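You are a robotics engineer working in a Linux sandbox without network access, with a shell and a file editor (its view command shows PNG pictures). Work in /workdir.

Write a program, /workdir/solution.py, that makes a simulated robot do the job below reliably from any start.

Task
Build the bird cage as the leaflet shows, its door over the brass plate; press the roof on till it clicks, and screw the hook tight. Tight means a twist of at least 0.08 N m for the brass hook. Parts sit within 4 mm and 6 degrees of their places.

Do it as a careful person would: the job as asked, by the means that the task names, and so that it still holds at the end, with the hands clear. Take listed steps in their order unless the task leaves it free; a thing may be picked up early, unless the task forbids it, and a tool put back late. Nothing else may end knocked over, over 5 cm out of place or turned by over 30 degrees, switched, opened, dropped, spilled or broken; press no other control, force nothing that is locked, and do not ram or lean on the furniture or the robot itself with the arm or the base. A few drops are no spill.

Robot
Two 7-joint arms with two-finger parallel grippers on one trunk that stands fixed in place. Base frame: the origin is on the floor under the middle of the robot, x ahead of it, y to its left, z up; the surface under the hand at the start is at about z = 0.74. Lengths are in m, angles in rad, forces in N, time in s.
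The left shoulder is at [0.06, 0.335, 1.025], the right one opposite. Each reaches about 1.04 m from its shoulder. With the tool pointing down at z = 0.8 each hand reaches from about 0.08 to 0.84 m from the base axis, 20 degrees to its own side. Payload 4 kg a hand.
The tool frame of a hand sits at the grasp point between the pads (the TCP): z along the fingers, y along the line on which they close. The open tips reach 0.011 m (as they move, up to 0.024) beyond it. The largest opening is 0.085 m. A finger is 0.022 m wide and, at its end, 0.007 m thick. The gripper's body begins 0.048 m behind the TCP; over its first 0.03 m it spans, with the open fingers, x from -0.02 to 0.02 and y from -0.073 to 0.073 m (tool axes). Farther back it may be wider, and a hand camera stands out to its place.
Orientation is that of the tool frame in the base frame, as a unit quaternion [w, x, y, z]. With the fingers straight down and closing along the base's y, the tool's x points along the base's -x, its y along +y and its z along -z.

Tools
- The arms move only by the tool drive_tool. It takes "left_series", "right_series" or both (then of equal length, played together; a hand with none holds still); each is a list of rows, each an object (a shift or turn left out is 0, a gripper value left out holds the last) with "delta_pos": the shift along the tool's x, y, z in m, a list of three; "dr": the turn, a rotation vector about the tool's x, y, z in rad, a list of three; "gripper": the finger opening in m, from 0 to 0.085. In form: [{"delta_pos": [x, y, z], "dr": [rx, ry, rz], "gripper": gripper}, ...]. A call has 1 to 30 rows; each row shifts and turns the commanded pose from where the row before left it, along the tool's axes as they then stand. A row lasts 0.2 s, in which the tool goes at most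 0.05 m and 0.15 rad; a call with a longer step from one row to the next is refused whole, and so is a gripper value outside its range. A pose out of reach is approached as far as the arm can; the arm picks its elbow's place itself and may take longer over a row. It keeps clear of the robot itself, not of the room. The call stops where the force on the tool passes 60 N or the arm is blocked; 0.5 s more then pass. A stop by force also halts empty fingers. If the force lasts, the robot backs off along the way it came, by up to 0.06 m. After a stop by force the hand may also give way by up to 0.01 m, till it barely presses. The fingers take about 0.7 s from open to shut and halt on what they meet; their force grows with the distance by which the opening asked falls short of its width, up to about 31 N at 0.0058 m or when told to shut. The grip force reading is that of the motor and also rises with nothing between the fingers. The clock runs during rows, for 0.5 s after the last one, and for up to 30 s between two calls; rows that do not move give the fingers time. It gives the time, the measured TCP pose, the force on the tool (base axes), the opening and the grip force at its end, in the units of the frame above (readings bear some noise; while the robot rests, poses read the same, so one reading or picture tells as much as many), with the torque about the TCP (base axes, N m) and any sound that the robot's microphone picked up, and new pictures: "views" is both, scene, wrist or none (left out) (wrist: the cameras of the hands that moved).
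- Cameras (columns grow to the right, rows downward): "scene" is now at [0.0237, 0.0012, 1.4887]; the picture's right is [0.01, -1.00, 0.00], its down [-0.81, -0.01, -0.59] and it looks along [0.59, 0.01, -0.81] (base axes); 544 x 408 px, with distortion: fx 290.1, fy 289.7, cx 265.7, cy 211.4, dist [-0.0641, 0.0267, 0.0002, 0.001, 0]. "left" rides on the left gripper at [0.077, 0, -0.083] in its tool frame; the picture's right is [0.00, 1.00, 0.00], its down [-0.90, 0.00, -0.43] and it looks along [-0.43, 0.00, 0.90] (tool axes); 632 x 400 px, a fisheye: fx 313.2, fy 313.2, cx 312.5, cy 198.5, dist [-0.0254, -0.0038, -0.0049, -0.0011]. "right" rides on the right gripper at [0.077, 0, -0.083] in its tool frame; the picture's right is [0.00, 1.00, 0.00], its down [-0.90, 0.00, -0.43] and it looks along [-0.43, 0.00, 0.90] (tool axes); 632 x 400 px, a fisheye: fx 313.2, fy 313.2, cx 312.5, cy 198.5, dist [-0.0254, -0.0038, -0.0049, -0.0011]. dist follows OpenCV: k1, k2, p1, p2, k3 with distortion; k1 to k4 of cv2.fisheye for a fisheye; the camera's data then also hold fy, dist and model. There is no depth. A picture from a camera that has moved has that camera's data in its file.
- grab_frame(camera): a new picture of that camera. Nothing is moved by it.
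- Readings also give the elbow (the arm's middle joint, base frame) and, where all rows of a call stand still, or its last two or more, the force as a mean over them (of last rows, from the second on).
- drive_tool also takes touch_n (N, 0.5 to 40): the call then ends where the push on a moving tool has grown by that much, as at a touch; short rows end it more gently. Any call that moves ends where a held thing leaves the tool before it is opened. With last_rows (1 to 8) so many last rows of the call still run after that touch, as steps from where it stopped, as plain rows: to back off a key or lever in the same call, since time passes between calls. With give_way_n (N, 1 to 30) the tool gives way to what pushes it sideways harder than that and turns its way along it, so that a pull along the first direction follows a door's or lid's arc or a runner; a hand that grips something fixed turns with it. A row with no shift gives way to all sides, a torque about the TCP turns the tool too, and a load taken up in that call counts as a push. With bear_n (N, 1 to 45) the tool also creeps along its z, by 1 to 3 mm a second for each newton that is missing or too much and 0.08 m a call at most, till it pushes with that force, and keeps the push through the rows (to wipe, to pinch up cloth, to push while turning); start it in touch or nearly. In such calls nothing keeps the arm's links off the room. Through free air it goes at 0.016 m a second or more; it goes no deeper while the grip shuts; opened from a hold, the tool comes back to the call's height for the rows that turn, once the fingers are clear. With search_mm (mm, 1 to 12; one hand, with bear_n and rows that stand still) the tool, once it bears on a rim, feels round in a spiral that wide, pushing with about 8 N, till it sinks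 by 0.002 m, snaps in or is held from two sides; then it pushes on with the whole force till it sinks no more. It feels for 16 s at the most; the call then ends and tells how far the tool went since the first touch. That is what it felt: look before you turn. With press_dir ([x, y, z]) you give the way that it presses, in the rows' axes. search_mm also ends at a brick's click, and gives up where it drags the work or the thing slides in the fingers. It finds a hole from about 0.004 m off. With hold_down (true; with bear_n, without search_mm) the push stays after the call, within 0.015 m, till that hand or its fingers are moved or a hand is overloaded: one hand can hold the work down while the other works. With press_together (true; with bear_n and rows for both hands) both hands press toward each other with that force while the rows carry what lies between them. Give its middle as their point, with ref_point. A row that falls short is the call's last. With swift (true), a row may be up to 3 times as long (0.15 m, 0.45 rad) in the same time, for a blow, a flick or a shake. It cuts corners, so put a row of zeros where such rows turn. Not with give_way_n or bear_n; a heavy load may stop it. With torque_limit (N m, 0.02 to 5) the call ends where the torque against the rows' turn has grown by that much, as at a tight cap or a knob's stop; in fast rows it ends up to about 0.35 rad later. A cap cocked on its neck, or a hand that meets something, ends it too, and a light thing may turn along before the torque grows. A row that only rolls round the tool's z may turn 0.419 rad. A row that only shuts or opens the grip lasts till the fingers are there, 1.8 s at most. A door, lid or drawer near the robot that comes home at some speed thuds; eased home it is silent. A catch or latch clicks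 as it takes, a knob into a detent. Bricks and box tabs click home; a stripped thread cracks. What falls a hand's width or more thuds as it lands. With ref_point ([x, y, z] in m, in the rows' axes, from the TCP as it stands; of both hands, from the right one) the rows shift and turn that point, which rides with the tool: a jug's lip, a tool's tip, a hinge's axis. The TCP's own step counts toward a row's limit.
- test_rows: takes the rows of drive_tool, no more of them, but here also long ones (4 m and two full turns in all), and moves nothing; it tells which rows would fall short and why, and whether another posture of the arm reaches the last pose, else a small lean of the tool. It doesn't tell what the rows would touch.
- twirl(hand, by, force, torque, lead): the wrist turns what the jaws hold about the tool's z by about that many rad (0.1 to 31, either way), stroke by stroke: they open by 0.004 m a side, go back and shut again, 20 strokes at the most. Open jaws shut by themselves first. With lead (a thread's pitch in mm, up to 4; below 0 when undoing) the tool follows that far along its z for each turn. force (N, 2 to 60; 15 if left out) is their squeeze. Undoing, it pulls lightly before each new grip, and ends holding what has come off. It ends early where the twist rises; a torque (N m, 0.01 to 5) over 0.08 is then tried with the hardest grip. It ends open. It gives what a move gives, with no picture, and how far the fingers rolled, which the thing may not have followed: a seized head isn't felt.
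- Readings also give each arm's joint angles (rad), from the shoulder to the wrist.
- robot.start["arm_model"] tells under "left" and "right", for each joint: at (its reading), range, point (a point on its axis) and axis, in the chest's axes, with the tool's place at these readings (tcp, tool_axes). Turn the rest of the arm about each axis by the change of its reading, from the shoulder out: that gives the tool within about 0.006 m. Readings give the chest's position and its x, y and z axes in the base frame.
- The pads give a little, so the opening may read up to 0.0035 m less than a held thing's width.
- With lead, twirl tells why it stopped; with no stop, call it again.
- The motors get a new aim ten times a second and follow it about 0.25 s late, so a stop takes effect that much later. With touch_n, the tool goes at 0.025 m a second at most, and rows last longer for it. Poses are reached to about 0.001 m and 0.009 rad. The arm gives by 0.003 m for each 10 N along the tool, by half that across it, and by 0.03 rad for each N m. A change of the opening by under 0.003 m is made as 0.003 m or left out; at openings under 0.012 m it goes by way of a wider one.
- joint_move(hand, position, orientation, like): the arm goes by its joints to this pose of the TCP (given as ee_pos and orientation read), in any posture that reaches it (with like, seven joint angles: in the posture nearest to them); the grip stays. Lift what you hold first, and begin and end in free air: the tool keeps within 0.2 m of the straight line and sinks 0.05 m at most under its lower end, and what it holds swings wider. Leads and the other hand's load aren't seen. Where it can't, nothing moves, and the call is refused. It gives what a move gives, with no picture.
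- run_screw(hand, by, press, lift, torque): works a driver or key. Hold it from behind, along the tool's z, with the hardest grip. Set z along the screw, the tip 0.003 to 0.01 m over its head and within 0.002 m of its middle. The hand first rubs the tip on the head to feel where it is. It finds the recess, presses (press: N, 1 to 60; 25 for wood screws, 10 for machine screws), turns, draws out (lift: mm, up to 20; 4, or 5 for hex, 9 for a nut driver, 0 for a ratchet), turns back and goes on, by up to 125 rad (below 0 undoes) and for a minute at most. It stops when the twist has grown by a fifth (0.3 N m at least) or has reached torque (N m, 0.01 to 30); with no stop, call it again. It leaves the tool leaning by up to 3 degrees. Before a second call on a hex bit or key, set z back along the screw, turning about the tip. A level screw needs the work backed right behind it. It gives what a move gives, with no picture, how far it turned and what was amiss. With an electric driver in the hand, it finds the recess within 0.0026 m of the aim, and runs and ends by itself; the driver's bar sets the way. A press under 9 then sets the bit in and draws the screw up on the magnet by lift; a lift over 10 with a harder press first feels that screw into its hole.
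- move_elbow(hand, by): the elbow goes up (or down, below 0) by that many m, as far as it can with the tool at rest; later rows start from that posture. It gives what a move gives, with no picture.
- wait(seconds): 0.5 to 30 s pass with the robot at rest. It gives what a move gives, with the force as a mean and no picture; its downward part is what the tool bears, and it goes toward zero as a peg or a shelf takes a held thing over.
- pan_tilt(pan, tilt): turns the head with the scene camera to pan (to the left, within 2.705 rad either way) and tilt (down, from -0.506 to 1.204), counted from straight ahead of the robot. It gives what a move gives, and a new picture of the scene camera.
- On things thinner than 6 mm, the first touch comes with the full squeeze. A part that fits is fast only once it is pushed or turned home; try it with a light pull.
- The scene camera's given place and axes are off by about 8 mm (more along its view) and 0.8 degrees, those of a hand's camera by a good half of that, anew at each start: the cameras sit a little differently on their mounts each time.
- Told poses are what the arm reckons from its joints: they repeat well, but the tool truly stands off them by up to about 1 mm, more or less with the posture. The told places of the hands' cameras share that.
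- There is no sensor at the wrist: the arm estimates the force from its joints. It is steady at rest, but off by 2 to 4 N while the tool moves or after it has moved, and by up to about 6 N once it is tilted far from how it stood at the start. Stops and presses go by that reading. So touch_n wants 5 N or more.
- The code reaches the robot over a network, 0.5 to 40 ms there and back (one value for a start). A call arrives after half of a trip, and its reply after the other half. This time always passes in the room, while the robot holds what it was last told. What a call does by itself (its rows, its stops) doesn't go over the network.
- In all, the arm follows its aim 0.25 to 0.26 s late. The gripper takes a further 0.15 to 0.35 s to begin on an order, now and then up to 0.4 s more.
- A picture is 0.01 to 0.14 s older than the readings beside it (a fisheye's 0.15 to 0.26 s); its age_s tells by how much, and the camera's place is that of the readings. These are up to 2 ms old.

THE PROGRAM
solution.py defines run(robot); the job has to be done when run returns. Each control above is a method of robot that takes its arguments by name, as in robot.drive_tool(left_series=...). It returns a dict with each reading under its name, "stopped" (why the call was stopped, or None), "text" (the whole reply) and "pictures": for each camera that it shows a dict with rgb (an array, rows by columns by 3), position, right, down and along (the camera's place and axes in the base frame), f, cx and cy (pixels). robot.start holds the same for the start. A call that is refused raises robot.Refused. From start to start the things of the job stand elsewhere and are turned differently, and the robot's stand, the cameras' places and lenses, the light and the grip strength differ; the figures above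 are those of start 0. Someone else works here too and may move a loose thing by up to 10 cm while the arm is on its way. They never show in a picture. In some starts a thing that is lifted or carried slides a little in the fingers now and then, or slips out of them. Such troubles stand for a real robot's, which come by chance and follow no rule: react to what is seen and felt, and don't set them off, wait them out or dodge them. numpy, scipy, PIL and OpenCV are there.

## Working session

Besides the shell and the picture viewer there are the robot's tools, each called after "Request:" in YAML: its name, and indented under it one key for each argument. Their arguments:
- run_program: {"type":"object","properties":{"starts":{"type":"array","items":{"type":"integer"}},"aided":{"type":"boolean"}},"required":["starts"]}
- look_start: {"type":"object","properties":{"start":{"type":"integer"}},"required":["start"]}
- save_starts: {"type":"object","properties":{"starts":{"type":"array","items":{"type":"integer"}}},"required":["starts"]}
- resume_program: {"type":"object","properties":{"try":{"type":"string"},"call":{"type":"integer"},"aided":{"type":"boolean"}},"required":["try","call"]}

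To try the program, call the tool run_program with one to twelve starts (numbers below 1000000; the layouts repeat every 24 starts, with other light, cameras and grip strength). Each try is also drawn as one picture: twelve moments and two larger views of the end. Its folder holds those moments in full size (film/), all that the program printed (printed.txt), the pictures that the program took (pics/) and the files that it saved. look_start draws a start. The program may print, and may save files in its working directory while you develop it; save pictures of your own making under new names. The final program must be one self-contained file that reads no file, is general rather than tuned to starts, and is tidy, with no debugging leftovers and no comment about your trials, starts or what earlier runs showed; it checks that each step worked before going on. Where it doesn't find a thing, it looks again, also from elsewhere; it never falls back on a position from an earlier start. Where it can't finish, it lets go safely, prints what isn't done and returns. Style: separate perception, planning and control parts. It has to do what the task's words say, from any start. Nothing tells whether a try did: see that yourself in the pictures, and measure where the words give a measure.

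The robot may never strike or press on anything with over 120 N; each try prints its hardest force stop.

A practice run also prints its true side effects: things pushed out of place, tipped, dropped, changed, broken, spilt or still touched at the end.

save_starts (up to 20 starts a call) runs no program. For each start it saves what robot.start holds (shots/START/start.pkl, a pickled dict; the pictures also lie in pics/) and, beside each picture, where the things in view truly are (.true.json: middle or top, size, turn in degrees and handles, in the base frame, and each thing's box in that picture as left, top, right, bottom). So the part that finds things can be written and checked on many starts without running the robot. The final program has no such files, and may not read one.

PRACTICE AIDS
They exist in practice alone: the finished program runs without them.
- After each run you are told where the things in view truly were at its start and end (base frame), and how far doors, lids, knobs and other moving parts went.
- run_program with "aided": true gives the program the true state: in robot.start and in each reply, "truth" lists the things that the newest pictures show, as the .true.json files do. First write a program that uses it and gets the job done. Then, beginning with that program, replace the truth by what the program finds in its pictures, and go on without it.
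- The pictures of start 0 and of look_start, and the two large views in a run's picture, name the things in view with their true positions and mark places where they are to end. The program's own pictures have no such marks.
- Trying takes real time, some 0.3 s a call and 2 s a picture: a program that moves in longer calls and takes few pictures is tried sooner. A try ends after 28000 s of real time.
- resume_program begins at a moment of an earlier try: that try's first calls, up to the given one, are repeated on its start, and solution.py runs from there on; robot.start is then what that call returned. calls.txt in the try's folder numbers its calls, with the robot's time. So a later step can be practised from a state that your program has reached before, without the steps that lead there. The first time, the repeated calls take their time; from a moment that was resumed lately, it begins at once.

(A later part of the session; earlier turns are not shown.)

```bash
cd /workdir && cat src/50_plans.py src/60_arm.py
```

```text
# ======================================================================================
# Planning: grips, transfers, views and the way of the rack
# ======================================================================================

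CARRY_Z = TABLE_Z + PIN_TOP + 16 * MM   # a carried part's underside passes this high
UNSEAT = 0.05                           # a part is free of its holder this far up
BACK_OFF = 0.04                         # the last stretch to a grip runs along the fingers

# width: of the part between the pads; opening: of the fingers on their way to it;
# poses: tool poses in the part's frame, each with its cost; turns: yaws at which the part looks the same.
Grips = namedtuple("Grips", "width opening poses turns")
Transfer = namedtuple("Transfer", "cost grip start_turn goal_turn long_way joints")


def pinch(x, y, z, width, yaw=0, lean=0, camera=1):
    """A tool pose from above with the middle of its fingertips at (x, y, z).

    It closes across the direction yaw; lean tips the wrist toward that direction,
    and camera tells whether the camera rides on that side (1) or on the other (-1).
    """
    return (shift(x * MM, y * MM, z * MM) @ turn("z", yaw) @ turn("y", lean) @ turn("z", 90 - 90 * camera)
            @ turn("x", 180) @ shift(z=-fingertip(width)))


def dip(lean):
    """How far a leaning fingertip's corner lies under its middle, in mm."""
    return 11 * abs(math.sin(lean * DEG))


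def rail_grip(x, lean, camera):
    """A tool pose that holds a grille's top rail flat between the pads."""
    return pinch(x, 0, 142, 0.006, 0, lean, camera) @ shift(z=0.017)


PAN_GRIPS = Grips(0.003, 0.03, [(pinch(x, -68.5, 11, 0.003, 0, 0, camera), (x / 40) ** 2)
                                for x in (-20, 0, 20) for camera in (1, -1)], QUARTERS)
GRILLE_GRIPS = Grips(0.006, 0.03, [(rail_grip(x, lean, camera), (x / 25) ** 2 + (lean / 30) ** 2)
                                   for x in (-30, -15, 0, 15, 30) for lean in range(-50, 51, 5)
                                   for camera in (1, -1) if camera * lean < 25], (0,))
CUP_GRIPS = Grips(0.037, 0.06, [(pinch(-5 * math.sin(lean * DEG), 0, 13.5 + dip(lean), 0.037, 0, lean, camera),
                                 (lean / 40) ** 2)
                                for lean in (35, 45, 55) for camera in (1, -1)], range(0, 360, 10))
PERCH_GRIPS = Grips(0.012, 0.035, [(pinch(x, 0, dip(lean) - 10, 0.012, 0, lean, camera),
                                    (x / 25) ** 2 + (lean / 20) ** 2)
                                   for x in (-30, -15, 0, 15, 30) for lean in (-15, 0, 15)
                                   for camera in (1, -1)], (0, 180))
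DOOR_GRIPS = Grips(0.014, 0.032, [(pinch(0, -4 - 11 * math.cos(lean * DEG), 55, 0.014, -90, lean, camera),
                                   ((lean - 25) / 15) ** 2 + 6 * (camera < 0))
                                  for lean in range(10, 41, 5) for camera in (1, -1)], (0,))
ROOF_GRIPS = Grips(0.0275, 0.06, [(pinch(0, 0, 38, 0.0275, yaw, lean, camera) @ shift(z=-dip(lean) * MM),
                                  (lean / 10) ** 2)
                                 for yaw in (0, 45) for lean in (0, 10, 20) for camera in (1, -1)], QUARTERS)
HOOK_GRIPS = Grips(0.026, 0.04, [(pinch(0, 0, 3, 0.026), 0)], (0, 180))


class Clutter:
    """The things that a hand has to keep clear of."""

    def __init__(self, things):
        self.points = np.vstack([apply(thing.pose, thing.shape.cloud) for thing in things])

    def clearance(self, shape, poses, limit=0.03):
        return min(shape.distance(apply(inverse(pose), self.points), limit) for pose in poses)

    def crowding(self, poses, opening):
        """A cost that grows as a hand at these poses comes near to anything."""
        room = self.clearance(hand_shape(opening), poses, 0.012)
        return ((0.012 - room) / 0.003) ** 2 if room > 1.5 * MM else np.inf


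def at_height(pose, z):
    return raised(pose, z - pose[2, 3])


def carry_height(shape, goal):
    return max(CARRY_Z - shape.low[2], goal[2, 3] + 0.022)


def way_out(side, part_pose, grip, height):
    """Tool poses from a grip up to the carrying height: straight up first, then drawn in if need be."""
    low = part_pose @ grip
    high = at_height(part_pose, height) @ grip
    return [low, raised(low, min(UNSEAT, high[2, 3] - low[2, 3])), drawn_in(side, high)]


def way_in(goal, grip, height):
    return [at_height(goal, height) @ grip, goal @ grip]


def stop_cost(side, clutter, way, opening):
    """How hard a way to or from a grip is on the arm, and how near to things it takes the hand."""
    low = min(way, key=lambda pose: pose[2, 3])
    strain = posture(side, way + [low @ shift(z=-BACK_OFF)]).strain
    if strain > TOO_HARD:
        return np.inf
    return strain + clutter.crowding([raised(low, z) for z in (0.008, 0.04, 0.08, 0.12)], opening)


def plan_transfer(side, part, goal, grips, things):
    """The easiest grip and way to take a part to its goal, or None."""
    clutter = Clutter([thing for thing in things if thing is not part])
    origin, height = levelled(part.pose), carry_height(part.shape, goal)
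    options = []
    for grip, cost in grips.poses:
        ends = [(stop_cost(side, clutter, way_in(goal @ turn("z", yaw), grip, height), grips.width + 0.008), yaw)
                for yaw in grips.turns]
        if min(ends)[0] < TOO_HARD:
            starts = [(stop_cost(side, clutter, way_out(side, origin @ turn("z", yaw), grip, height),
                                 grips.opening), yaw) for yaw in grips.turns]
            options += [Transfer(cost + a + b, grip, turn("z", first), turn("z", last), False, None)
                        for a, first in starts for b, last in ends if a + b < TOO_HARD]
    plans = []
    for option in sorted(options, key=lambda option: option.cost)[:60]:
        low, free, high = way_out(side, origin @ option.start_turn, option.grip, height)
        over, end = way_in(goal @ option.goal_turn, option.grip, height)
        rise = [pose @ inverse(option.grip) for pose in line_path(free, high, 0.03)]
        if np.linalg.norm(high[:2, 3] - low[:2, 3]) > MM and clutter.clearance(part.shape, rise) < 6 * MM:
            continue
        for long_way in (False, True)[:1 + (gap(high, over)[1] > 60)]:
            way = [lofted(side, low), low, free, high] + line_path(high, over, 0.08, 15, long_way) + [end]
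            strain, joints, _ = posture(side, way)
            if strain < TOO_HARD:
                plans.append(option._replace(cost=option.cost + strain + len(way) / 20,
                                             long_way=long_way, joints=joints))
    return min(plans, key=lambda plan: plan.cost, default=None)


def grille_seat(frame, facing):
    """Where a grille stands whose y axis points into the cage, facing that many degrees from its back."""
    return frame @ turn("z", facing - 90) @ shift(0, -GROOVE, SILL)


def drag_stops(start, heading, distance, yaw):
    """The rack's poses as it is turned on the spot, drawn straight and turned again.

    Its handle is the front grille, which would slide in its slot if pushed sideways.
    """
    turned = upright(*start[:3, 3], heading)
    drawn = turned @ shift(y=-distance)
    return [start, turned, drawn, upright(*drawn[:3, 3], yaw)]


def plan_handle_grip(side, stops, handle):
    """The best grip on the handle for taking the rack through its stops, and the joints to begin with."""
    places = [pose @ handle for a, b in zip(stops, stops[1:]) for pose in [a] + line_path(a, b, 0.03, 10)]
    options = []
    for lean, camera in itertools.product((-20, 0, 20), (1, -1)):
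        grip = rail_grip(0, lean, camera)
        way = [place @ grip for place in places]
        strain, joints, _ = posture(side, [lofted(side, way[0])] + way + [lofted(side, way[-1])])
        options.append((strain + (lean / 20) ** 2, grip, joints))
    cost, grip, joints = min(options, key=lambda option: option[0])
    return (grip, joints) if cost < TOO_HARD else None


def plan_drag(side, rack, front, things, price):
    """The rack's stops on a free way to the place that price likes best, or None.

    things are those that do not ride on the rack; price gives a cost for each of many rack poses.
    """
    yaws = yaw_of(rack.pose) + np.arange(-60, 61, 5)
    distances = np.arange(-18, 19) * 0.01
    drawn = np.array([[drag_stops(rack.pose, yaw, distance, yaw)[2] for distance in distances] for yaw in yaws])
    ends = np.tile(np.array([turn("z", yaw) for yaw in yaws]), (len(yaws), len(distances), 1, 1, 1))
    ends[..., 3] = drawn[:, :, None, :, 3]
    points = np.unique(np.round(Clutter(things).points[:, :2] / 0.008), axis=0) * 0.008
    points = points[np.linalg.norm(points - rack.pose[:2, 3], axis=1) < 0.35]
    room = np.array([abs((points - row[..., None, :2, 3]) @ row[..., :2, :2] - (0, 0.005)).max(-1).min(-1, initial=1)
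                     for row in ends])
    mid_yaw, mid_distance = len(yaws) // 2, len(distances) // 2
    free = room >= min(0.117, room[mid_yaw, mid_distance, mid_yaw] - MM)
    free &= (abs(ends[..., 1, 3]) < 0.42) & (ends[..., 0, 3] > 0.56) & (ends[..., 0, 3] < 0.83)
    i, j, k = np.indices(free.shape)
    costs = price(ends) + (abs(i - mid_yaw) + abs(j - mid_distance) + abs(k - i)) / 2

    def between(a, b):
        return slice(min(a, b), max(a, b) + 1)

    tried = 0
    for i, j, k in sorted(np.argwhere(free & (costs < 2 * TOO_HARD)).tolist(), key=lambda index: costs[tuple(index)]):
        if (free[mid_yaw, mid_distance, between(mid_yaw, i)].all() and free[i, between(mid_distance, j), i].all()
                and free[i, j, between(i, k)].all()):
            stops = drag_stops(rack.pose, yaws[i], distances[j], yaws[k])
            if plan_handle_grip(side, stops, inverse(rack.pose) @ levelled(front.pose)):
                return stops
            tried += 1
            if tried == 200:
                break
    return None


def reach_price(side, rack, seats, things):
    """Prices rack poses by how hard they make it to take grilles to their seats."""
    clutter = Clutter(things)

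    def price(ends):
        total = 0
        for part, seat in seats.items():
            height = carry_height(part.shape, seat)
            lift = UNSEAT if part.shape is BACK_GRILLE else height - part.pose[2, 3]
            easiest = np.full(ends.shape[:-2], np.inf)
            for grip, cost in GRILLE_GRIPS.poses:
                cost += stop_cost(side, clutter, way_in(seat, grip, height), GRILLE_GRIPS.opening)
                if cost < TOO_HARD:
                    wrists = ends @ np.r_[wrist_of(inverse(rack.pose) @ raised(part.pose, lift) @ grip), 1]
                    span = np.linalg.norm(wrists[..., :3] - shoulder(side), axis=-1)
                    easiest = np.minimum(easiest, cost + (np.maximum(span - 0.69, 0) / 0.008) ** 2)
            total = total + np.where(easiest < 18, easiest, np.inf)
        return total
    return price


def home_price(home):
    """Prices rack poses by how far they are from home."""
    def price(ends):
        distance = np.linalg.norm(ends[..., :2, 3] - home[:2, 3], axis=-1)
        degrees = np.arccos(np.clip(ends[..., :2, 0] @ home[:2, 0], -1, 1)) / DEG
        return (distance / 0.006) ** 2 + (degrees / 4) ** 2
    return price


def body(side, pose, elbow):
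    """Balls that cover an arm: their middles and radii."""
    joints = [shoulder(side), elbow, wrist_of(pose), apply(pose, (0, 0, -0.06))]
    middles = np.vstack([np.linspace(a, b, 8) for a, b in zip(joints, joints[1:])]
                        + [apply(pose, [(0.075, 0, -0.12), (0, 0.035, -0.01), (0, -0.035, -0.01)])])
    return middles, np.r_[np.full(24, 0.058), 0.05, 0.035, 0.035]


def room_between(a, b):
    return (np.linalg.norm(a[0][:, None] - b[0], axis=2) - a[1][:, None] - b[1]).min()


def plan_views(side, target, wish, things, other_bodies, sights=()):
    """Where a hand's camera sees target as nearly as it can from wish (azimuth, elevation, distance).

    Yields the poses of a way there and the joints to begin with, the best first.
    """
    clutter = Clutter(things)
    options = []
    for across, up, back, roll in itertools.product(range(-45, 46, 15), (-15, 0, 15), (0, 0.04, 0.08),
                                                    (0, 180, 45, -45, 135, -135)):
        view = viewpoint(target, wish[0] + across, wish[1] + up, wish[2] + back, roll)
        standoff = shift(*unit((view @ MOUNT)[:3, 3] - target) * 0.06) @ view
        way = [lofted(side, standoff), standoff, view]
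        strain, joints, elbows = posture(side, way)
        cost = strain + (across / 20) ** 2 + (up / 15) ** 2 + back / 0.03 + (roll % 180 > 0)
        if cost < TOO_HARD:
            options.append((cost, way, joints, elbows[-1]))
    for _, way, joints, elbow in sorted(options, key=lambda option: option[0]):
        own = body(side, way[-1], elbow)
        if all(room_between(own, other) > 0.025 for other in other_bodies) and own[0][:, 2].min() > 0.8:
            if clutter.clearance(hand_shape(0.085), way) > 0.025:
                yield way, joints


# ======================================================================================
# Control: the arms
# ======================================================================================

class Trouble(Exception):
    """Something did not go as planned."""


class Rig:
    """The robot, its newest readings and a count of the clicks heard."""

    def __init__(self, robot):
        self.robot = robot
        self.readings = dict(robot.start)
        self.clicks = 0

    def call(self, control, **arguments):
        try:
            reply = getattr(self.robot, control)(**arguments)
        except self.robot.Refused as refusal:
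            raise Trouble(f"the robot refused {control}: {refusal}") from refusal
        self.readings.update(reply)
        self.clicks += bool(re.search(r"heard:.*(snap|click)", reply["text"]))
        return reply


class Arm:
    """One arm and its load, whose pose it keeps up to date."""
    WIDE = 0.085

    def __init__(self, rig, side):
        self.rig, self.side = rig, side
        self.camera = Camera(side)
        self.aim = self.pose        # the pose last commanded
        self.way_back = None        # the pose through which it leaves a tight spot
        self.load = None
        self.hold = None            # the load's pose in the tool frame
        self.load_width = None

    def reading(self, name):
        return np.array(self.rig.readings[f"{self.side}_{name}"])

    @property
    def pose(self):
        pose = shift(*self.reading("ee_pos"))
        pose[:3, :3] = Rotation.from_quat(np.roll(self.reading("orientation"), -1)).as_matrix()
        return pose

    @property
    def opening(self):
        return float(self.reading("gripper_width"))

    @property
    def push(self):
        """The force with which the tool bears down."""
        return self.reading("contact_force")[2]

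    @property
    def hand(self):
        return Thing("hand", hand_shape(round(self.opening, 3)), self.pose)

    def carry(self, load):
        """Notes that the fingers hold this thing, as it is now thought to stand."""
        self.load, self.hold, self.load_width = load, inverse(self.pose) @ load.pose, self.opening

    def command(self, control, **arguments):
        reply = self.rig.call(control, **arguments)
        if "out of reach" in reply["text"]:
            reply["stopped"] = reply["stopped"] or "out of reach"
        if reply["stopped"]:
            self.aim = self.pose
        if self.load:
            self.load.pose = self.pose @ self.hold
            if "left the tool" in reply["text"] or self.opening < self.load_width / 2:
                lost, self.load = self.load, None
                raise Trouble(f"the {lost.name} slipped out of the fingers")
        return reply

    def play(self, rows, **options):
        return self.command("drive_tool", **{f"{self.side}_series": rows}, **options)["stopped"]

    def follow(self, path, opening=None, **options):
        """Drives through the poses, one to a row. Returns why it stopped, or None."""
        for first in range(0, len(path), 30):
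            rows = []
            for pose in path[first:first + 30]:
                step = untwist(inverse(self.aim) @ pose)
                step = np.r_[step[:3].round(4), step[3:].round(3)]      # as finely as the robot takes them
                self.aim = self.aim @ twist(step)
                rows.append({"delta_pos": step[:3].tolist(), "dr": step[3:].tolist()})
            if opening is not None:
                rows[0]["gripper"] = float(opening)
            stopped = self.play(rows, **options)
            if stopped:
                return stopped
        return None

    def move(self, goal, step=0.04, angle=7.0, **options):
        return self.follow(line_path(self.aim, goal, step, angle), **options)

    def bring(self, place, step, angle=7.0, long_way=False, **options):
        """Moves the load to this place. Returns why it stopped, or None.

        The arm ignores changes of under a millimetre, so the way ends in a short stroke from above.
        """
        goal = place @ inverse(self.load.pose) @ self.aim
        way = line_path(self.aim, raised(goal, 3 * MM), step, angle, long_way)
        return self.follow(way + line_path(way[-1], goal, 0.0016), **options)

    def sink(self, z, step, force):
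        """Lowers the load to this height. Returns whether it touched something first."""
        return bool(self.move(raised(self.aim, z - self.load.pose[2, 3]), step, touch_n=force))

    def feel(self, force, width):
        """Bears down and feels round for the load to sink in, then eases off."""
        down = (-UP @ self.aim[:3, :3]).tolist()
        self.play([{}] * 5, bear_n=force, search_mm=width, press_dir=down)
        self.play([{}] * 4, bear_n=1, press_dir=down)
        self.aim = self.pose

    def travel(self, goal, joints=None):
        """Goes by the joints, so that it arrives in a chosen posture."""
        joints = posture(self.side, goal).joints if joints is None else joints
        if joints is None:
            raise Trouble(f"the {self.side} arm cannot reach its next pose")
        quaternion = np.roll(Rotation.from_matrix(goal[:3, :3]).as_quat(), 1)
        stopped = self.command("joint_move", hand=self.side, position=goal[:3, 3].tolist(),
                               orientation=quaternion.tolist(), like=joints.tolist())["stopped"]
        self.aim = self.pose if stopped else goal
        if gap(self.pose, goal)[0] > 10 * MM:
            raise Trouble(f"the {self.side} arm was stopped on its way: {stopped}")

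    def grip(self, opening):
        self.load = None
        self.play([{"gripper": float(opening)}])
        return self.opening

    def twirl(self, by, torque, lead):
        """Screws on what is between the jaws. Returns how far it turned, and whether the torque was reached."""
        reply = self.command("twirl", hand=self.side, by=by, force=15, torque=torque, lead=lead)
        self.aim = self.pose
        return abs(float(reply["fingers rolled"])), "rose to the torque" in (reply["stopped"] or "")

    def look(self):
        self.command("wait", seconds=0.5)
        reply = self.rig.call("grab_frame", camera=self.side)
        return Picture(reply["pictures"][self.side], self.camera, self.opening)
```

```bash
cd /workdir && cat src/70_crew.py src/75_handling.py src/80_job.py
```

```text
# ======================================================================================
# Control: both arms at the table
# ======================================================================================

# Rounds of places (x, y on the hand's own side, camera's elevation and distance) from which the table is searched.
OVERVIEWS = [[(0.52, 0.28, 85, 0.40), (0.70, 0.25, 78, 0.44)],
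             [(0.52, 0.13, 85, 0.42), (0.58, 0.38, 88, 0.42)],
             [(0.46, 0.22, 90, 0.38), (0.64, 0.16, 75, 0.42)]]
# Azimuth, elevation and roll of the views of the frame on which the left camera is calibrated.
FRAME_VIEWS = [(-10, 55, 180), (-75, 55, 135), (-35, 65, 0)]


class Crew:
    """The two arms and what they have seen."""

    def __init__(self, robot):
        self.rig = Rig(robot)
        self.arms = {side: Arm(self.rig, side) for side in SIGN}
        self.scene = Scene()

    def other(self, arm):
        return self.arms["left" if arm.side == "right" else "right"]

    def arm_for(self, thing):
        return self.arms["left" if thing.pose[1, 3] > self.scene.frame.pose[1, 3] else "right"]

    def clear_hands(self):
        """Lifts both hands and brings in one that stands over or beyond the railing."""
        for arm in self.arms.values():
            if abs(arm.aim[1, 3]) > 0.45:
                arm.move(at_height(shift(x=0.25 - arm.aim[0, 3]) @ arm.aim, 1.2))
                if arm.aim[2, 3] < 1.17 or arm.move(shift(y=0.36 * SIGN[arm.side] - arm.aim[1, 3]) @ arm.aim):
                    raise Trouble(f"the {arm.side} hand cannot pass over the railing")
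            elif arm.aim[2, 3] < 1.08:
                arm.move(at_height(arm.aim, 1.08))

    def rise(self, arm):
        """Takes an empty hand out of a tight spot and above all that stands on the table."""
        if arm.way_back is not None:
            arm.move(arm.way_back, 0.015)
            arm.way_back = None
        top = max(thing.pose[2, 3] + thing.shape.high[2] for thing in self.scene.scenery())
        height = np.clip(top + 0.09, TRAVEL_Z, TRAVEL_Z + 0.09)
        if arm.aim[2, 3] < TRAVEL_Z - 5 * MM:
            arm.move(lofted(arm.side, arm.aim))
        if arm.aim[2, 3] < height - 0.02:
            arm.move(drawn_in(arm.side, at_height(arm.aim, height)))

    def park(self, *arms):
        for arm in arms or sorted(self.arms.values(), key=lambda arm: arm.way_back is None):
            rest = shift(0.33, 0.38 * SIGN[arm.side], 1.14) @ turn("x", 180)
            if gap(arm.aim, rest)[0] > 0.01:
                self.rise(arm)
                arm.travel(rest)

    def take_view(self, arm, target, wish, bodies, loads):
        """Brings a hand's camera to look at target. Returns whether there is such a view."""
        self.rise(arm)
        for way, joints in itertools.islice(plan_views(arm.side, target, wish, self.scene.things + loads, bodies), 8):
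            try:
                arm.travel(way[0], joints)
            except Trouble:
                continue
            arm.way_back = way[1]
            arm.follow(line_path(way[0], way[1]) + line_path(way[1], way[2]), opening=Arm.WIDE)
            return True
        return False

    def tour(self, views):
        """Takes pictures with each hand in turn; views gives the poses for a side's sign."""
        pictures = []
        self.park()
        for arm in self.arms.values():
            arm.grip(Arm.WIDE)
            for view in views(SIGN[arm.side]):
                arm.travel(lofted(arm.side, view))
                pictures.append(arm.look())
            self.park(arm)
        return pictures

    def overviews(self):
        """Yields pictures of the table, each time with more of them."""
        pictures = []
        for spots in OVERVIEWS:
            pictures += self.tour(lambda sign: [viewpoint((x, sign * y, TABLE_Z + 0.02), 0, elevation, distance)
                                                for x, y, elevation, distance in spots])
            yield pictures

    def survey(self):
        """Finds the frame, calibrates the hand cameras on it and finds all else."""
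        scene = self.scene
        for pictures in self.overviews():
            scene.calibrate_on_pads(pictures)
            if not scene.find(scene.frame, pictures):
                continue
            middle = scene.frame.pose[:3, 3] + (0, 0, 0.08)
            views = self.tour(lambda sign: [viewpoint(middle, sign * azimuth, elevation, 0.36, sign * roll)
                                            for azimuth, elevation, roll in FRAME_VIEWS])
            scene.face_plate(pictures + views)
            if not scene.calibrate_on_frame(views):
                raise Trouble("the cameras could not be calibrated on the frame")
            if scene.take_stock(pictures):
                self.look_around(scene.things)
            return
        raise Trouble("the cage frame is not found")

    def look_around(self, wanted):
        """Finds everything anew, looking from more places till the wanted things are seen."""
        for pictures in self.overviews():
            missing = [thing.name for thing in self.scene.take_stock(pictures) if thing in wanted]
            if not missing:
                return
        raise Trouble("not found: " + ", ".join(missing))

    def locate(self, arm, thing, play):
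        if not self.scene.relocate(thing, [arm.look()], play):
            raise Trouble(f"the {thing.name} is not where it was")

    def grasp(self, arm, part, grips, grip, joints):
        """Closes the fingers on a part, looking at it twice on the way."""
        def tool():
            return levelled(part.pose) @ grip

        self.park(self.other(arm))
        self.rise(arm)
        arm.travel(lofted(arm.side, tool()), joints)
        arm.grip(grips.opening)
        self.locate(arm, part, ROUGH)
        arm.move(raised(tool() @ shift(z=-BACK_OFF), 0.01))
        self.locate(arm, part, FINE)
        arm.way_back = tool() @ shift(z=-BACK_OFF)
        if arm.move(arm.way_back) or arm.move(tool(), 0.005, touch_n=9):
            raise Trouble(f"the hand met something on its way to the {part.name}")
        if abs(arm.grip(0) - grips.width) > min(2.5 * MM, grips.width / 2):
            arm.grip(grips.opening)
            raise Trouble(f"the fingers did not close on the {part.name}")
        part.pose = levelled(part.pose)
        arm.way_back = None
        arm.carry(part)

    @staticmethod
    def let_go(arm, opening):
        arm.grip(opening)
        arm.move(arm.aim @ shift(z=-BACK_OFF), 0.01)


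# ======================================================================================
# Control: one part's way into the cage
# ======================================================================================

# seat: gives the part's goal; entry: how far above it the part first meets what receives it;
# receivers: the parts that it goes into, with their play; slip: its play in the fingers (tool axes);
# view: azimuth (mirrored for the left camera), elevation and distance from which the other hand watches;
# standoff: how far beside its seat, along the seat's y, it comes down to its entry.
Step = namedtuple("Step", "part grips seat entry receivers slip view standoff", defaults=[0.0])


class Handling:
    """Takes one part to its seat with one hand, while the other one watches."""
    SEATED = 4 * MM     # a part that stops higher than this over its seat has not gone in
    OFFSETS = [shift(x * MM, y * MM) for x, y in ((0, 0), (0, 0), (0, 0.6), (0, -0.6), (1, 0), (-1, 0))]

    def __init__(self, crew, step):
        self.crew, self.scene, self.step, self.part = crew, crew.scene, step, step.part
        nearer = crew.arm_for(step.part)
        for self.arm in (nearer, crew.other(nearer)):
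            self.plan = plan_transfer(self.arm.side, step.part, step.seat(), step.grips, self.scene.things)
            if self.plan:
                break
        else:
            raise Trouble(f"there is no way to take the {step.part.name} to its place")
        self.helper = crew.other(self.arm)
        self.watched = False
        self.height = carry_height(step.part.shape, step.seat())
        self.trail = []     # the part's poses on its way out of its holder

    def goal(self, above=0.0, beside=0.0):
        return raised(self.step.seat() @ shift(y=beside) @ self.plan.goal_turn, above)

    @property
    def over_goal(self):
        return at_height(self.goal(beside=self.step.standoff), self.height)

    @property
    def above_seat(self):
        return self.part.pose[2, 3] - self.goal()[2, 3]

    def run(self):
        self.crew.grasp(self.arm, self.part, self.step.grips, self.plan.start_turn @ self.plan.grip, self.plan.joints)
        holder, origin = self.scene.company(self.part)[0], self.part.pose
        self.scene.put_in(self.part, self.part)
        try:
            self.lift()
            self.carry_over()
            self.insert()
        except Trouble:
            self.scene.put_in(self.part, holder)
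            if self.arm.load:
                self.put_back()
            self.part.pose = origin
            raise
        self.scene.put_in(self.part, self.scene.frame)
        self.finish()

    def lift(self):
        self.part.pose = self.part.pose @ self.plan.start_turn
        self.arm.carry(self.part)
        low, free, high = way_out(self.arm.side, self.part.pose, self.plan.grip, self.height)
        self.trail = [pose @ inverse(self.plan.grip) for pose in (low, free, high)]
        if self.arm.follow(line_path(low, free, 0.01) + line_path(free, high, 0.025)):
            raise Trouble(f"the {self.part.name} could not be lifted")
        self.sight(against_cage=False)

    def watch(self, stops, loads=()):
        """Brings the other hand's camera up to the seat, clear of the working arm at these stops."""
        side, (azimuth, elevation, distance) = self.arm.side, self.step.view
        elbows = posture(side, stops).elbow
        if elbows is None:
            elbows = [self.arm.reading("elbow")] * len(stops)
        self.watched = self.crew.take_view(
            self.helper, self.goal(self.step.entry + 0.02)[:3, 3], (azimuth * SIGN[side], elevation, distance),
            [body(side, pose, elbow) for pose, elbow in zip(stops, elbows)], list(loads))

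    def carry_over(self):
        arm, grip = self.arm, self.plan.grip
        way = line_path(arm.aim, self.over_goal @ grip, 0.03, 6, self.plan.long_way)
        stops = way[len(way) // 2::3] + [way[-1], self.goal() @ grip]
        self.watch(stops, [Thing("load", self.part.shape, pose @ inverse(grip)) for pose in stops])
        if arm.bring(self.over_goal, 0.03, 6, self.plan.long_way):
            raise Trouble(f"the {self.part.name} could not be carried to the cage")
        self.align(lambda: self.over_goal, 1.5 * MM)
        if arm.sink(self.goal(self.step.entry + 0.016)[2, 3], 0.005, 9):
            raise Trouble(f"the {self.part.name} met something on its way down")

    def pictures(self):
        return [self.arm.look()] + ([self.helper.look()] if self.watched else [])

    def sight(self, against_cage=True):
        """Finds how the part sits in the fingers and, over the cage, how it stands to that."""
        pictures, hands = self.pictures(), [self.arm.hand]
        if against_cage and not self.scene.refit_cage(pictures, hands):
            raise Trouble("the cage is not where it was")
        if not self.scene.sight(self.part, self.arm.pose, self.step.slip, pictures, hands,
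                                self.step.receivers if against_cage else None):
            raise Trouble(f"the {self.part.name} is not seen in the hand")
        self.arm.carry(self.part)

    def align(self, place, tolerance):
        """Looks and corrects till the part's corners stand over those of place()."""
        corners = np.array([self.part.shape.low, self.part.shape.high])
        for _ in range(4):
            self.sight()
            misses = apply(self.part.pose, corners) - apply(place(), corners)
            if np.linalg.norm(misses[:, :2], axis=1).max() < tolerance and abs(misses[:, 2]).max() < 3 * MM:
                return
            self.arm.bring(place(), 0.003, 1.0, touch_n=9)

    def insert(self):
        for offset in self.OFFSETS:
            self.align(lambda: self.goal(self.step.entry + 0.004) @ offset, 0.5 * MM)
            if self.lower(self.goal()[2, 3], self.step.entry):
                return
            self.arm.move(raised(self.arm.aim, self.step.entry + 0.007 - self.above_seat), 0.005)
        raise Trouble(f"the {self.part.name} does not go in")

    def enter(self, z):
        """Lowers the part gently into its opening. Returns whether it went in without a touch."""
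        return not self.arm.sink(z, 0.0015, 6)

    def lower(self, floor, entry):
        """Lowers the part through an opening that is entry above floor. Returns whether it came down."""
        if self.enter(floor + max(entry - 0.008, -0.002)):
            if self.part.pose[2, 3] < floor + 0.01 or not self.arm.sink(floor + 0.005, 0.005, 10):
                self.arm.sink(floor - 0.003, 0.0015, 6)
        return self.part.pose[2, 3] < floor + self.SEATED

    def put_back(self):
        """Takes the part back to where it stood, and lets go of it there."""
        arm, (low, free, high) = self.arm, self.trail
        if self.watched or gap(self.part.pose, high)[0] < 0.02:
            arm.move(raised(arm.aim, max(high[2, 3] - self.part.pose[2, 3], 0)), 0.01)
            arm.bring(high, 0.03, 6, self.plan.long_way and gap(self.part.pose, high)[1] > 60)
        arm.bring(free, 0.025)
        self.lower(low[2, 3], free[2, 3] - low[2, 3])
        self.crew.let_go(arm, self.step.grips.width + 0.008)

    def finish(self):
        self.crew.let_go(self.arm, self.step.grips.width + 0.008)
        self.check(self.part, self.goal)

    def check(self, thing, place):
        """Looks whether a thing that has been let go stands at place()."""
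        pictures, hands = self.pictures(), [self.arm.hand]
        self.scene.refit_cage(pictures, hands)
        if not self.scene.sight(thing, thing.pose, spread(2, 2, 2, 1.5, 1.5, 1.5), pictures, hands, {}):
            raise Trouble(f"the {thing.name} is not seen in its place")
        distance, degrees = gap(thing.pose, place())
        if distance > 4 * MM or degrees > 6:
            raise Trouble(f"the {thing.name} is {distance / MM:.0f} mm and {degrees:.0f} degrees off its place")


class RoofHandling(Handling):
    """Also presses the roof on till it clicks."""
    SEATED = 6 * MM
    HARDEST_PRESS = 48

    def finish(self):
        arm, clicks = self.arm, self.crew.rig.clicks
        touch, idle = arm.aim, arm.push
        for _ in range(16):
            stopped = arm.move(raised(arm.aim, -1.5 * MM))
            if stopped or self.crew.rig.clicks > clicks or arm.push - idle > self.HARDEST_PRESS:
                break
        arm.move(at_height(arm.aim, min(touch[2, 3], arm.pose[2, 3])), 0.003)
        super().finish()
        if self.crew.rig.clicks == clicks:
            raise Trouble("the roof did not click")


class HookHandling(Handling):
    """Also screws the hook down from the top of the thread, which is its seat."""
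    SEATED = 2.7 * MM
    TORQUE = 0.18

    def enter(self, z):
        if not super().enter(z) and self.above_seat > self.SEATED:
            self.arm.feel(8, 3)
        return True

    def finish(self):
        arm = self.arm
        arm.grip(self.step.grips.opening)
        arm.move(levelled(self.part.pose) @ self.plan.grip, 0.002, 1.0)
        self.crew.park(self.helper)
        tight = False
        for _ in range(10):
            turned, stopped = arm.twirl(15, self.TORQUE, THREAD_PITCH / MM)
            tight = stopped and turned < 1
            if tight:
                break
        self.crew.let_go(arm, Arm.WIDE)
        self.watch([arm.aim])
        self.part.shape, self.part.pose = COLLAR, self.goal(-THREAD)
        self.check(self.part, lambda: self.goal(-THREAD))
        if not tight:
            raise Trouble("the hook did not come tight")


# ======================================================================================
# Control: the job
# ======================================================================================

FLAT_SLIP = spread(3, 0.8, 3, 0.4, 2.5, 0.4)
ROUND_SLIP = spread(3, 0.8, 3, 1.5, 3, 1.5)
IN_GROOVES = spread(0.7, 0.4, 0.3, 0.15, 0.1, 0.15)


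def leaflet(scene):
    """The steps in the leaflet's order."""
    frame = scene.frame

    def grille_step(part, facing):
        return Step(part, GRILLE_GRIPS, lambda: grille_seat(frame.pose, facing), POST_TOP - SILL, {},
                    FLAT_SLIP, (45, 35, 0.26))

    def cup_step(part, side):
        return Step(part, CUP_GRIPS, lambda: scene.back.pose @ shift(*(RING * (side, 1, 1) - (0, 0, 9.5)) * MM),
                    0.011, {scene.back: IN_GROOVES}, ROUND_SLIP, (45, 50, 0.24), 0.006)

    return [
        Step(scene.pan, PAN_GRIPS, lambda: frame.pose @ shift(z=RECESS), SILL - RECESS, {},
             spread(3, 1, 3, 2, 2, 0.5), (45, 55, 0.32)),
        grille_step(scene.sides[0], 90), grille_step(scene.sides[1], -90), grille_step(scene.back, 180),
        cup_step(scene.cups[0], 1), cup_step(scene.cups[1], -1),
        Step(scene.perch, PERCH_GRIPS, lambda: frame.pose @ turn("z", 90) @ shift(z=SILL + 0.076), 0.014,
             {side: IN_GROOVES for side in scene.sides}, spread(3, 0.8, 2, 0.2, 2.5, 0.5), (15, 40, 0.26)),
        grille_step(scene.front, 0),
        Step(scene.door, DOOR_GRIPS, lambda: scene.front.pose @ shift(0, -0.0063, 0.016), 0.053,
             {scene.front: IN_GROOVES}, ROUND_SLIP, (60, 35, 0.2), -0.012),
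        Step(scene.roof, ROOF_GRIPS, lambda: frame.pose @ shift(z=POST_TOP), PIN_TOP - POST_TOP, {},
             spread(3, 1, 3, 1.5, 2.5, 2), (45, 35, 0.3)),
        Step(scene.hook, HOOK_GRIPS, lambda: scene.roof.pose @ shift(z=HUB_TOP + THREAD), STUD_TOP - HUB_TOP - THREAD,
             {scene.roof: spread(0.7, 0.7, 0.5, 0.2, 0.2, 0.3)}, spread(3, 0.8, 2, 1.5, 2.5, 4), (70, 15, 0.19)),
    ]


class Job:
    """Works through the leaflet, looking round and trying again when a step goes wrong."""
    TRIES = 4

    def __init__(self, robot):
        self.crew = Crew(robot)
        self.scene = self.crew.scene
        self.steps = leaflet(self.scene)    # those still to do
        self.rack_home = None

    def run(self):
        crew, scene = self.crew, self.scene
        crew.clear_hands()
        self.persist(crew.survey)
        while self.steps:
            step = self.steps[0]
            self.persist(lambda: self.install(step), step.part)
            self.steps.pop(0)
            print(f"The {step.part.name} is in place.")
            if step.part is scene.back:
                self.persist(self.return_rack, scene.rack)
        crew.park()

    def persist(self, action, subject=None):
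        for tries_left in reversed(range(self.TRIES)):
            try:
                return action()
            except Trouble as trouble:
                print(f"Trouble: {trouble}.")
                fastened = subject in (self.scene.roof, self.scene.hook) and self.scene.frame in self.scene.company(subject)
                if fastened or not tries_left:
                    raise
            if subject:
                self.crew.look_around([subject, self.scene.frame])

    def install(self, step):
        scene = self.scene
        if step.part is not scene.front and step.part in scene.holders[scene.rack]:
            self.fetch_rack(step)
        kind = {scene.roof: RoofHandling, scene.hook: HookHandling}.get(step.part, Handling)
        kind(self.crew, step).run()

    def fetch_rack(self, step):
        """Moves the rack if this grille is out of easy reach; if it can, so that the next ones are in reach too."""
        scene, side = self.scene, self.crew.arm_for(self.scene.rack).side
        plan = plan_transfer(side, step.part, step.seat(), step.grips, scene.things)
        if plan is None or plan.cost > 18:
            seats = [(later.part, later.seat()) for later in self.steps
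                     if later.part in scene.holders[scene.rack] and later.part is not scene.front]
            others = scene.scenery(scene.company(scene.rack) + [scene.table])
            for count in range(len(seats), 0, -1):
                if self.drag_rack(reach_price(side, scene.rack, dict(seats[:count]), others)):
                    break

    def return_rack(self):
        if self.rack_home is None:
            return
        for _ in range(3):
            distance, degrees = gap(self.scene.rack.pose, self.rack_home)
            if (distance < 0.02 and degrees < 12) or not self.drag_rack(home_price(self.rack_home)):
                break
        distance, degrees = gap(self.scene.rack.pose, self.rack_home)
        if distance > 0.045 or degrees > 27:
            print("Not done: the grille rack is not back where it stood.")

    def drag_rack(self, price):
        """Draws the rack by its front grille to the place that price likes best. Returns whether there is one."""
        crew, scene = self.crew, self.scene
        rack, front, arm = scene.rack, scene.front, crew.arm_for(scene.rack)
        riders = scene.company(rack)
        stops = plan_drag(arm.side, rack, front, scene.scenery(riders + [scene.table]), price)
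        if stops is None:
            return False
        grip, joints = plan_handle_grip(arm.side, stops, inverse(rack.pose) @ levelled(front.pose))
        crew.grasp(arm, front, GRILLE_GRIPS, grip, joints)
        if self.rack_home is None:
            self.rack_home = rack.pose
        group = Group(riders, rack.pose)
        hold = inverse(rack.pose) @ arm.aim
        arm.follow([pose @ hold for a, b in zip([rack.pose] + stops[1:], stops[1:])
                    for pose in line_path(a, b, 0.008, 2.5)])
        group.pose = at_height(levelled(arm.pose @ inverse(hold)), TABLE_Z)
        group.commit()
        crew.let_go(arm, GRILLE_GRIPS.width + 0.008)
        crew.rise(arm)
        crew.locate(arm, rack, ROUGH)
        return True

    def give_up(self):
        """Sets down what is still held, takes the hands away and tells what is left."""
        print("Not done: " + (", ".join(step.part.name for step in self.steps) or "parking the hands") + ".")
        for arm in self.crew.arms.values():
            with contextlib.suppress(Trouble):
                if arm.load:
                    arm.sink(TABLE_Z, 0.005, 6)
                    self.crew.let_go(arm, min(arm.opening + 0.01, Arm.WIDE))
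            with contextlib.suppress(Trouble):
                self.crew.park(arm)


def run(robot):
    job = Job(robot)
    try:
        job.run()
    except Trouble:
        job.give_up()
    else:
        print("The cage is built, the roof has clicked and the hook is tight.")
```

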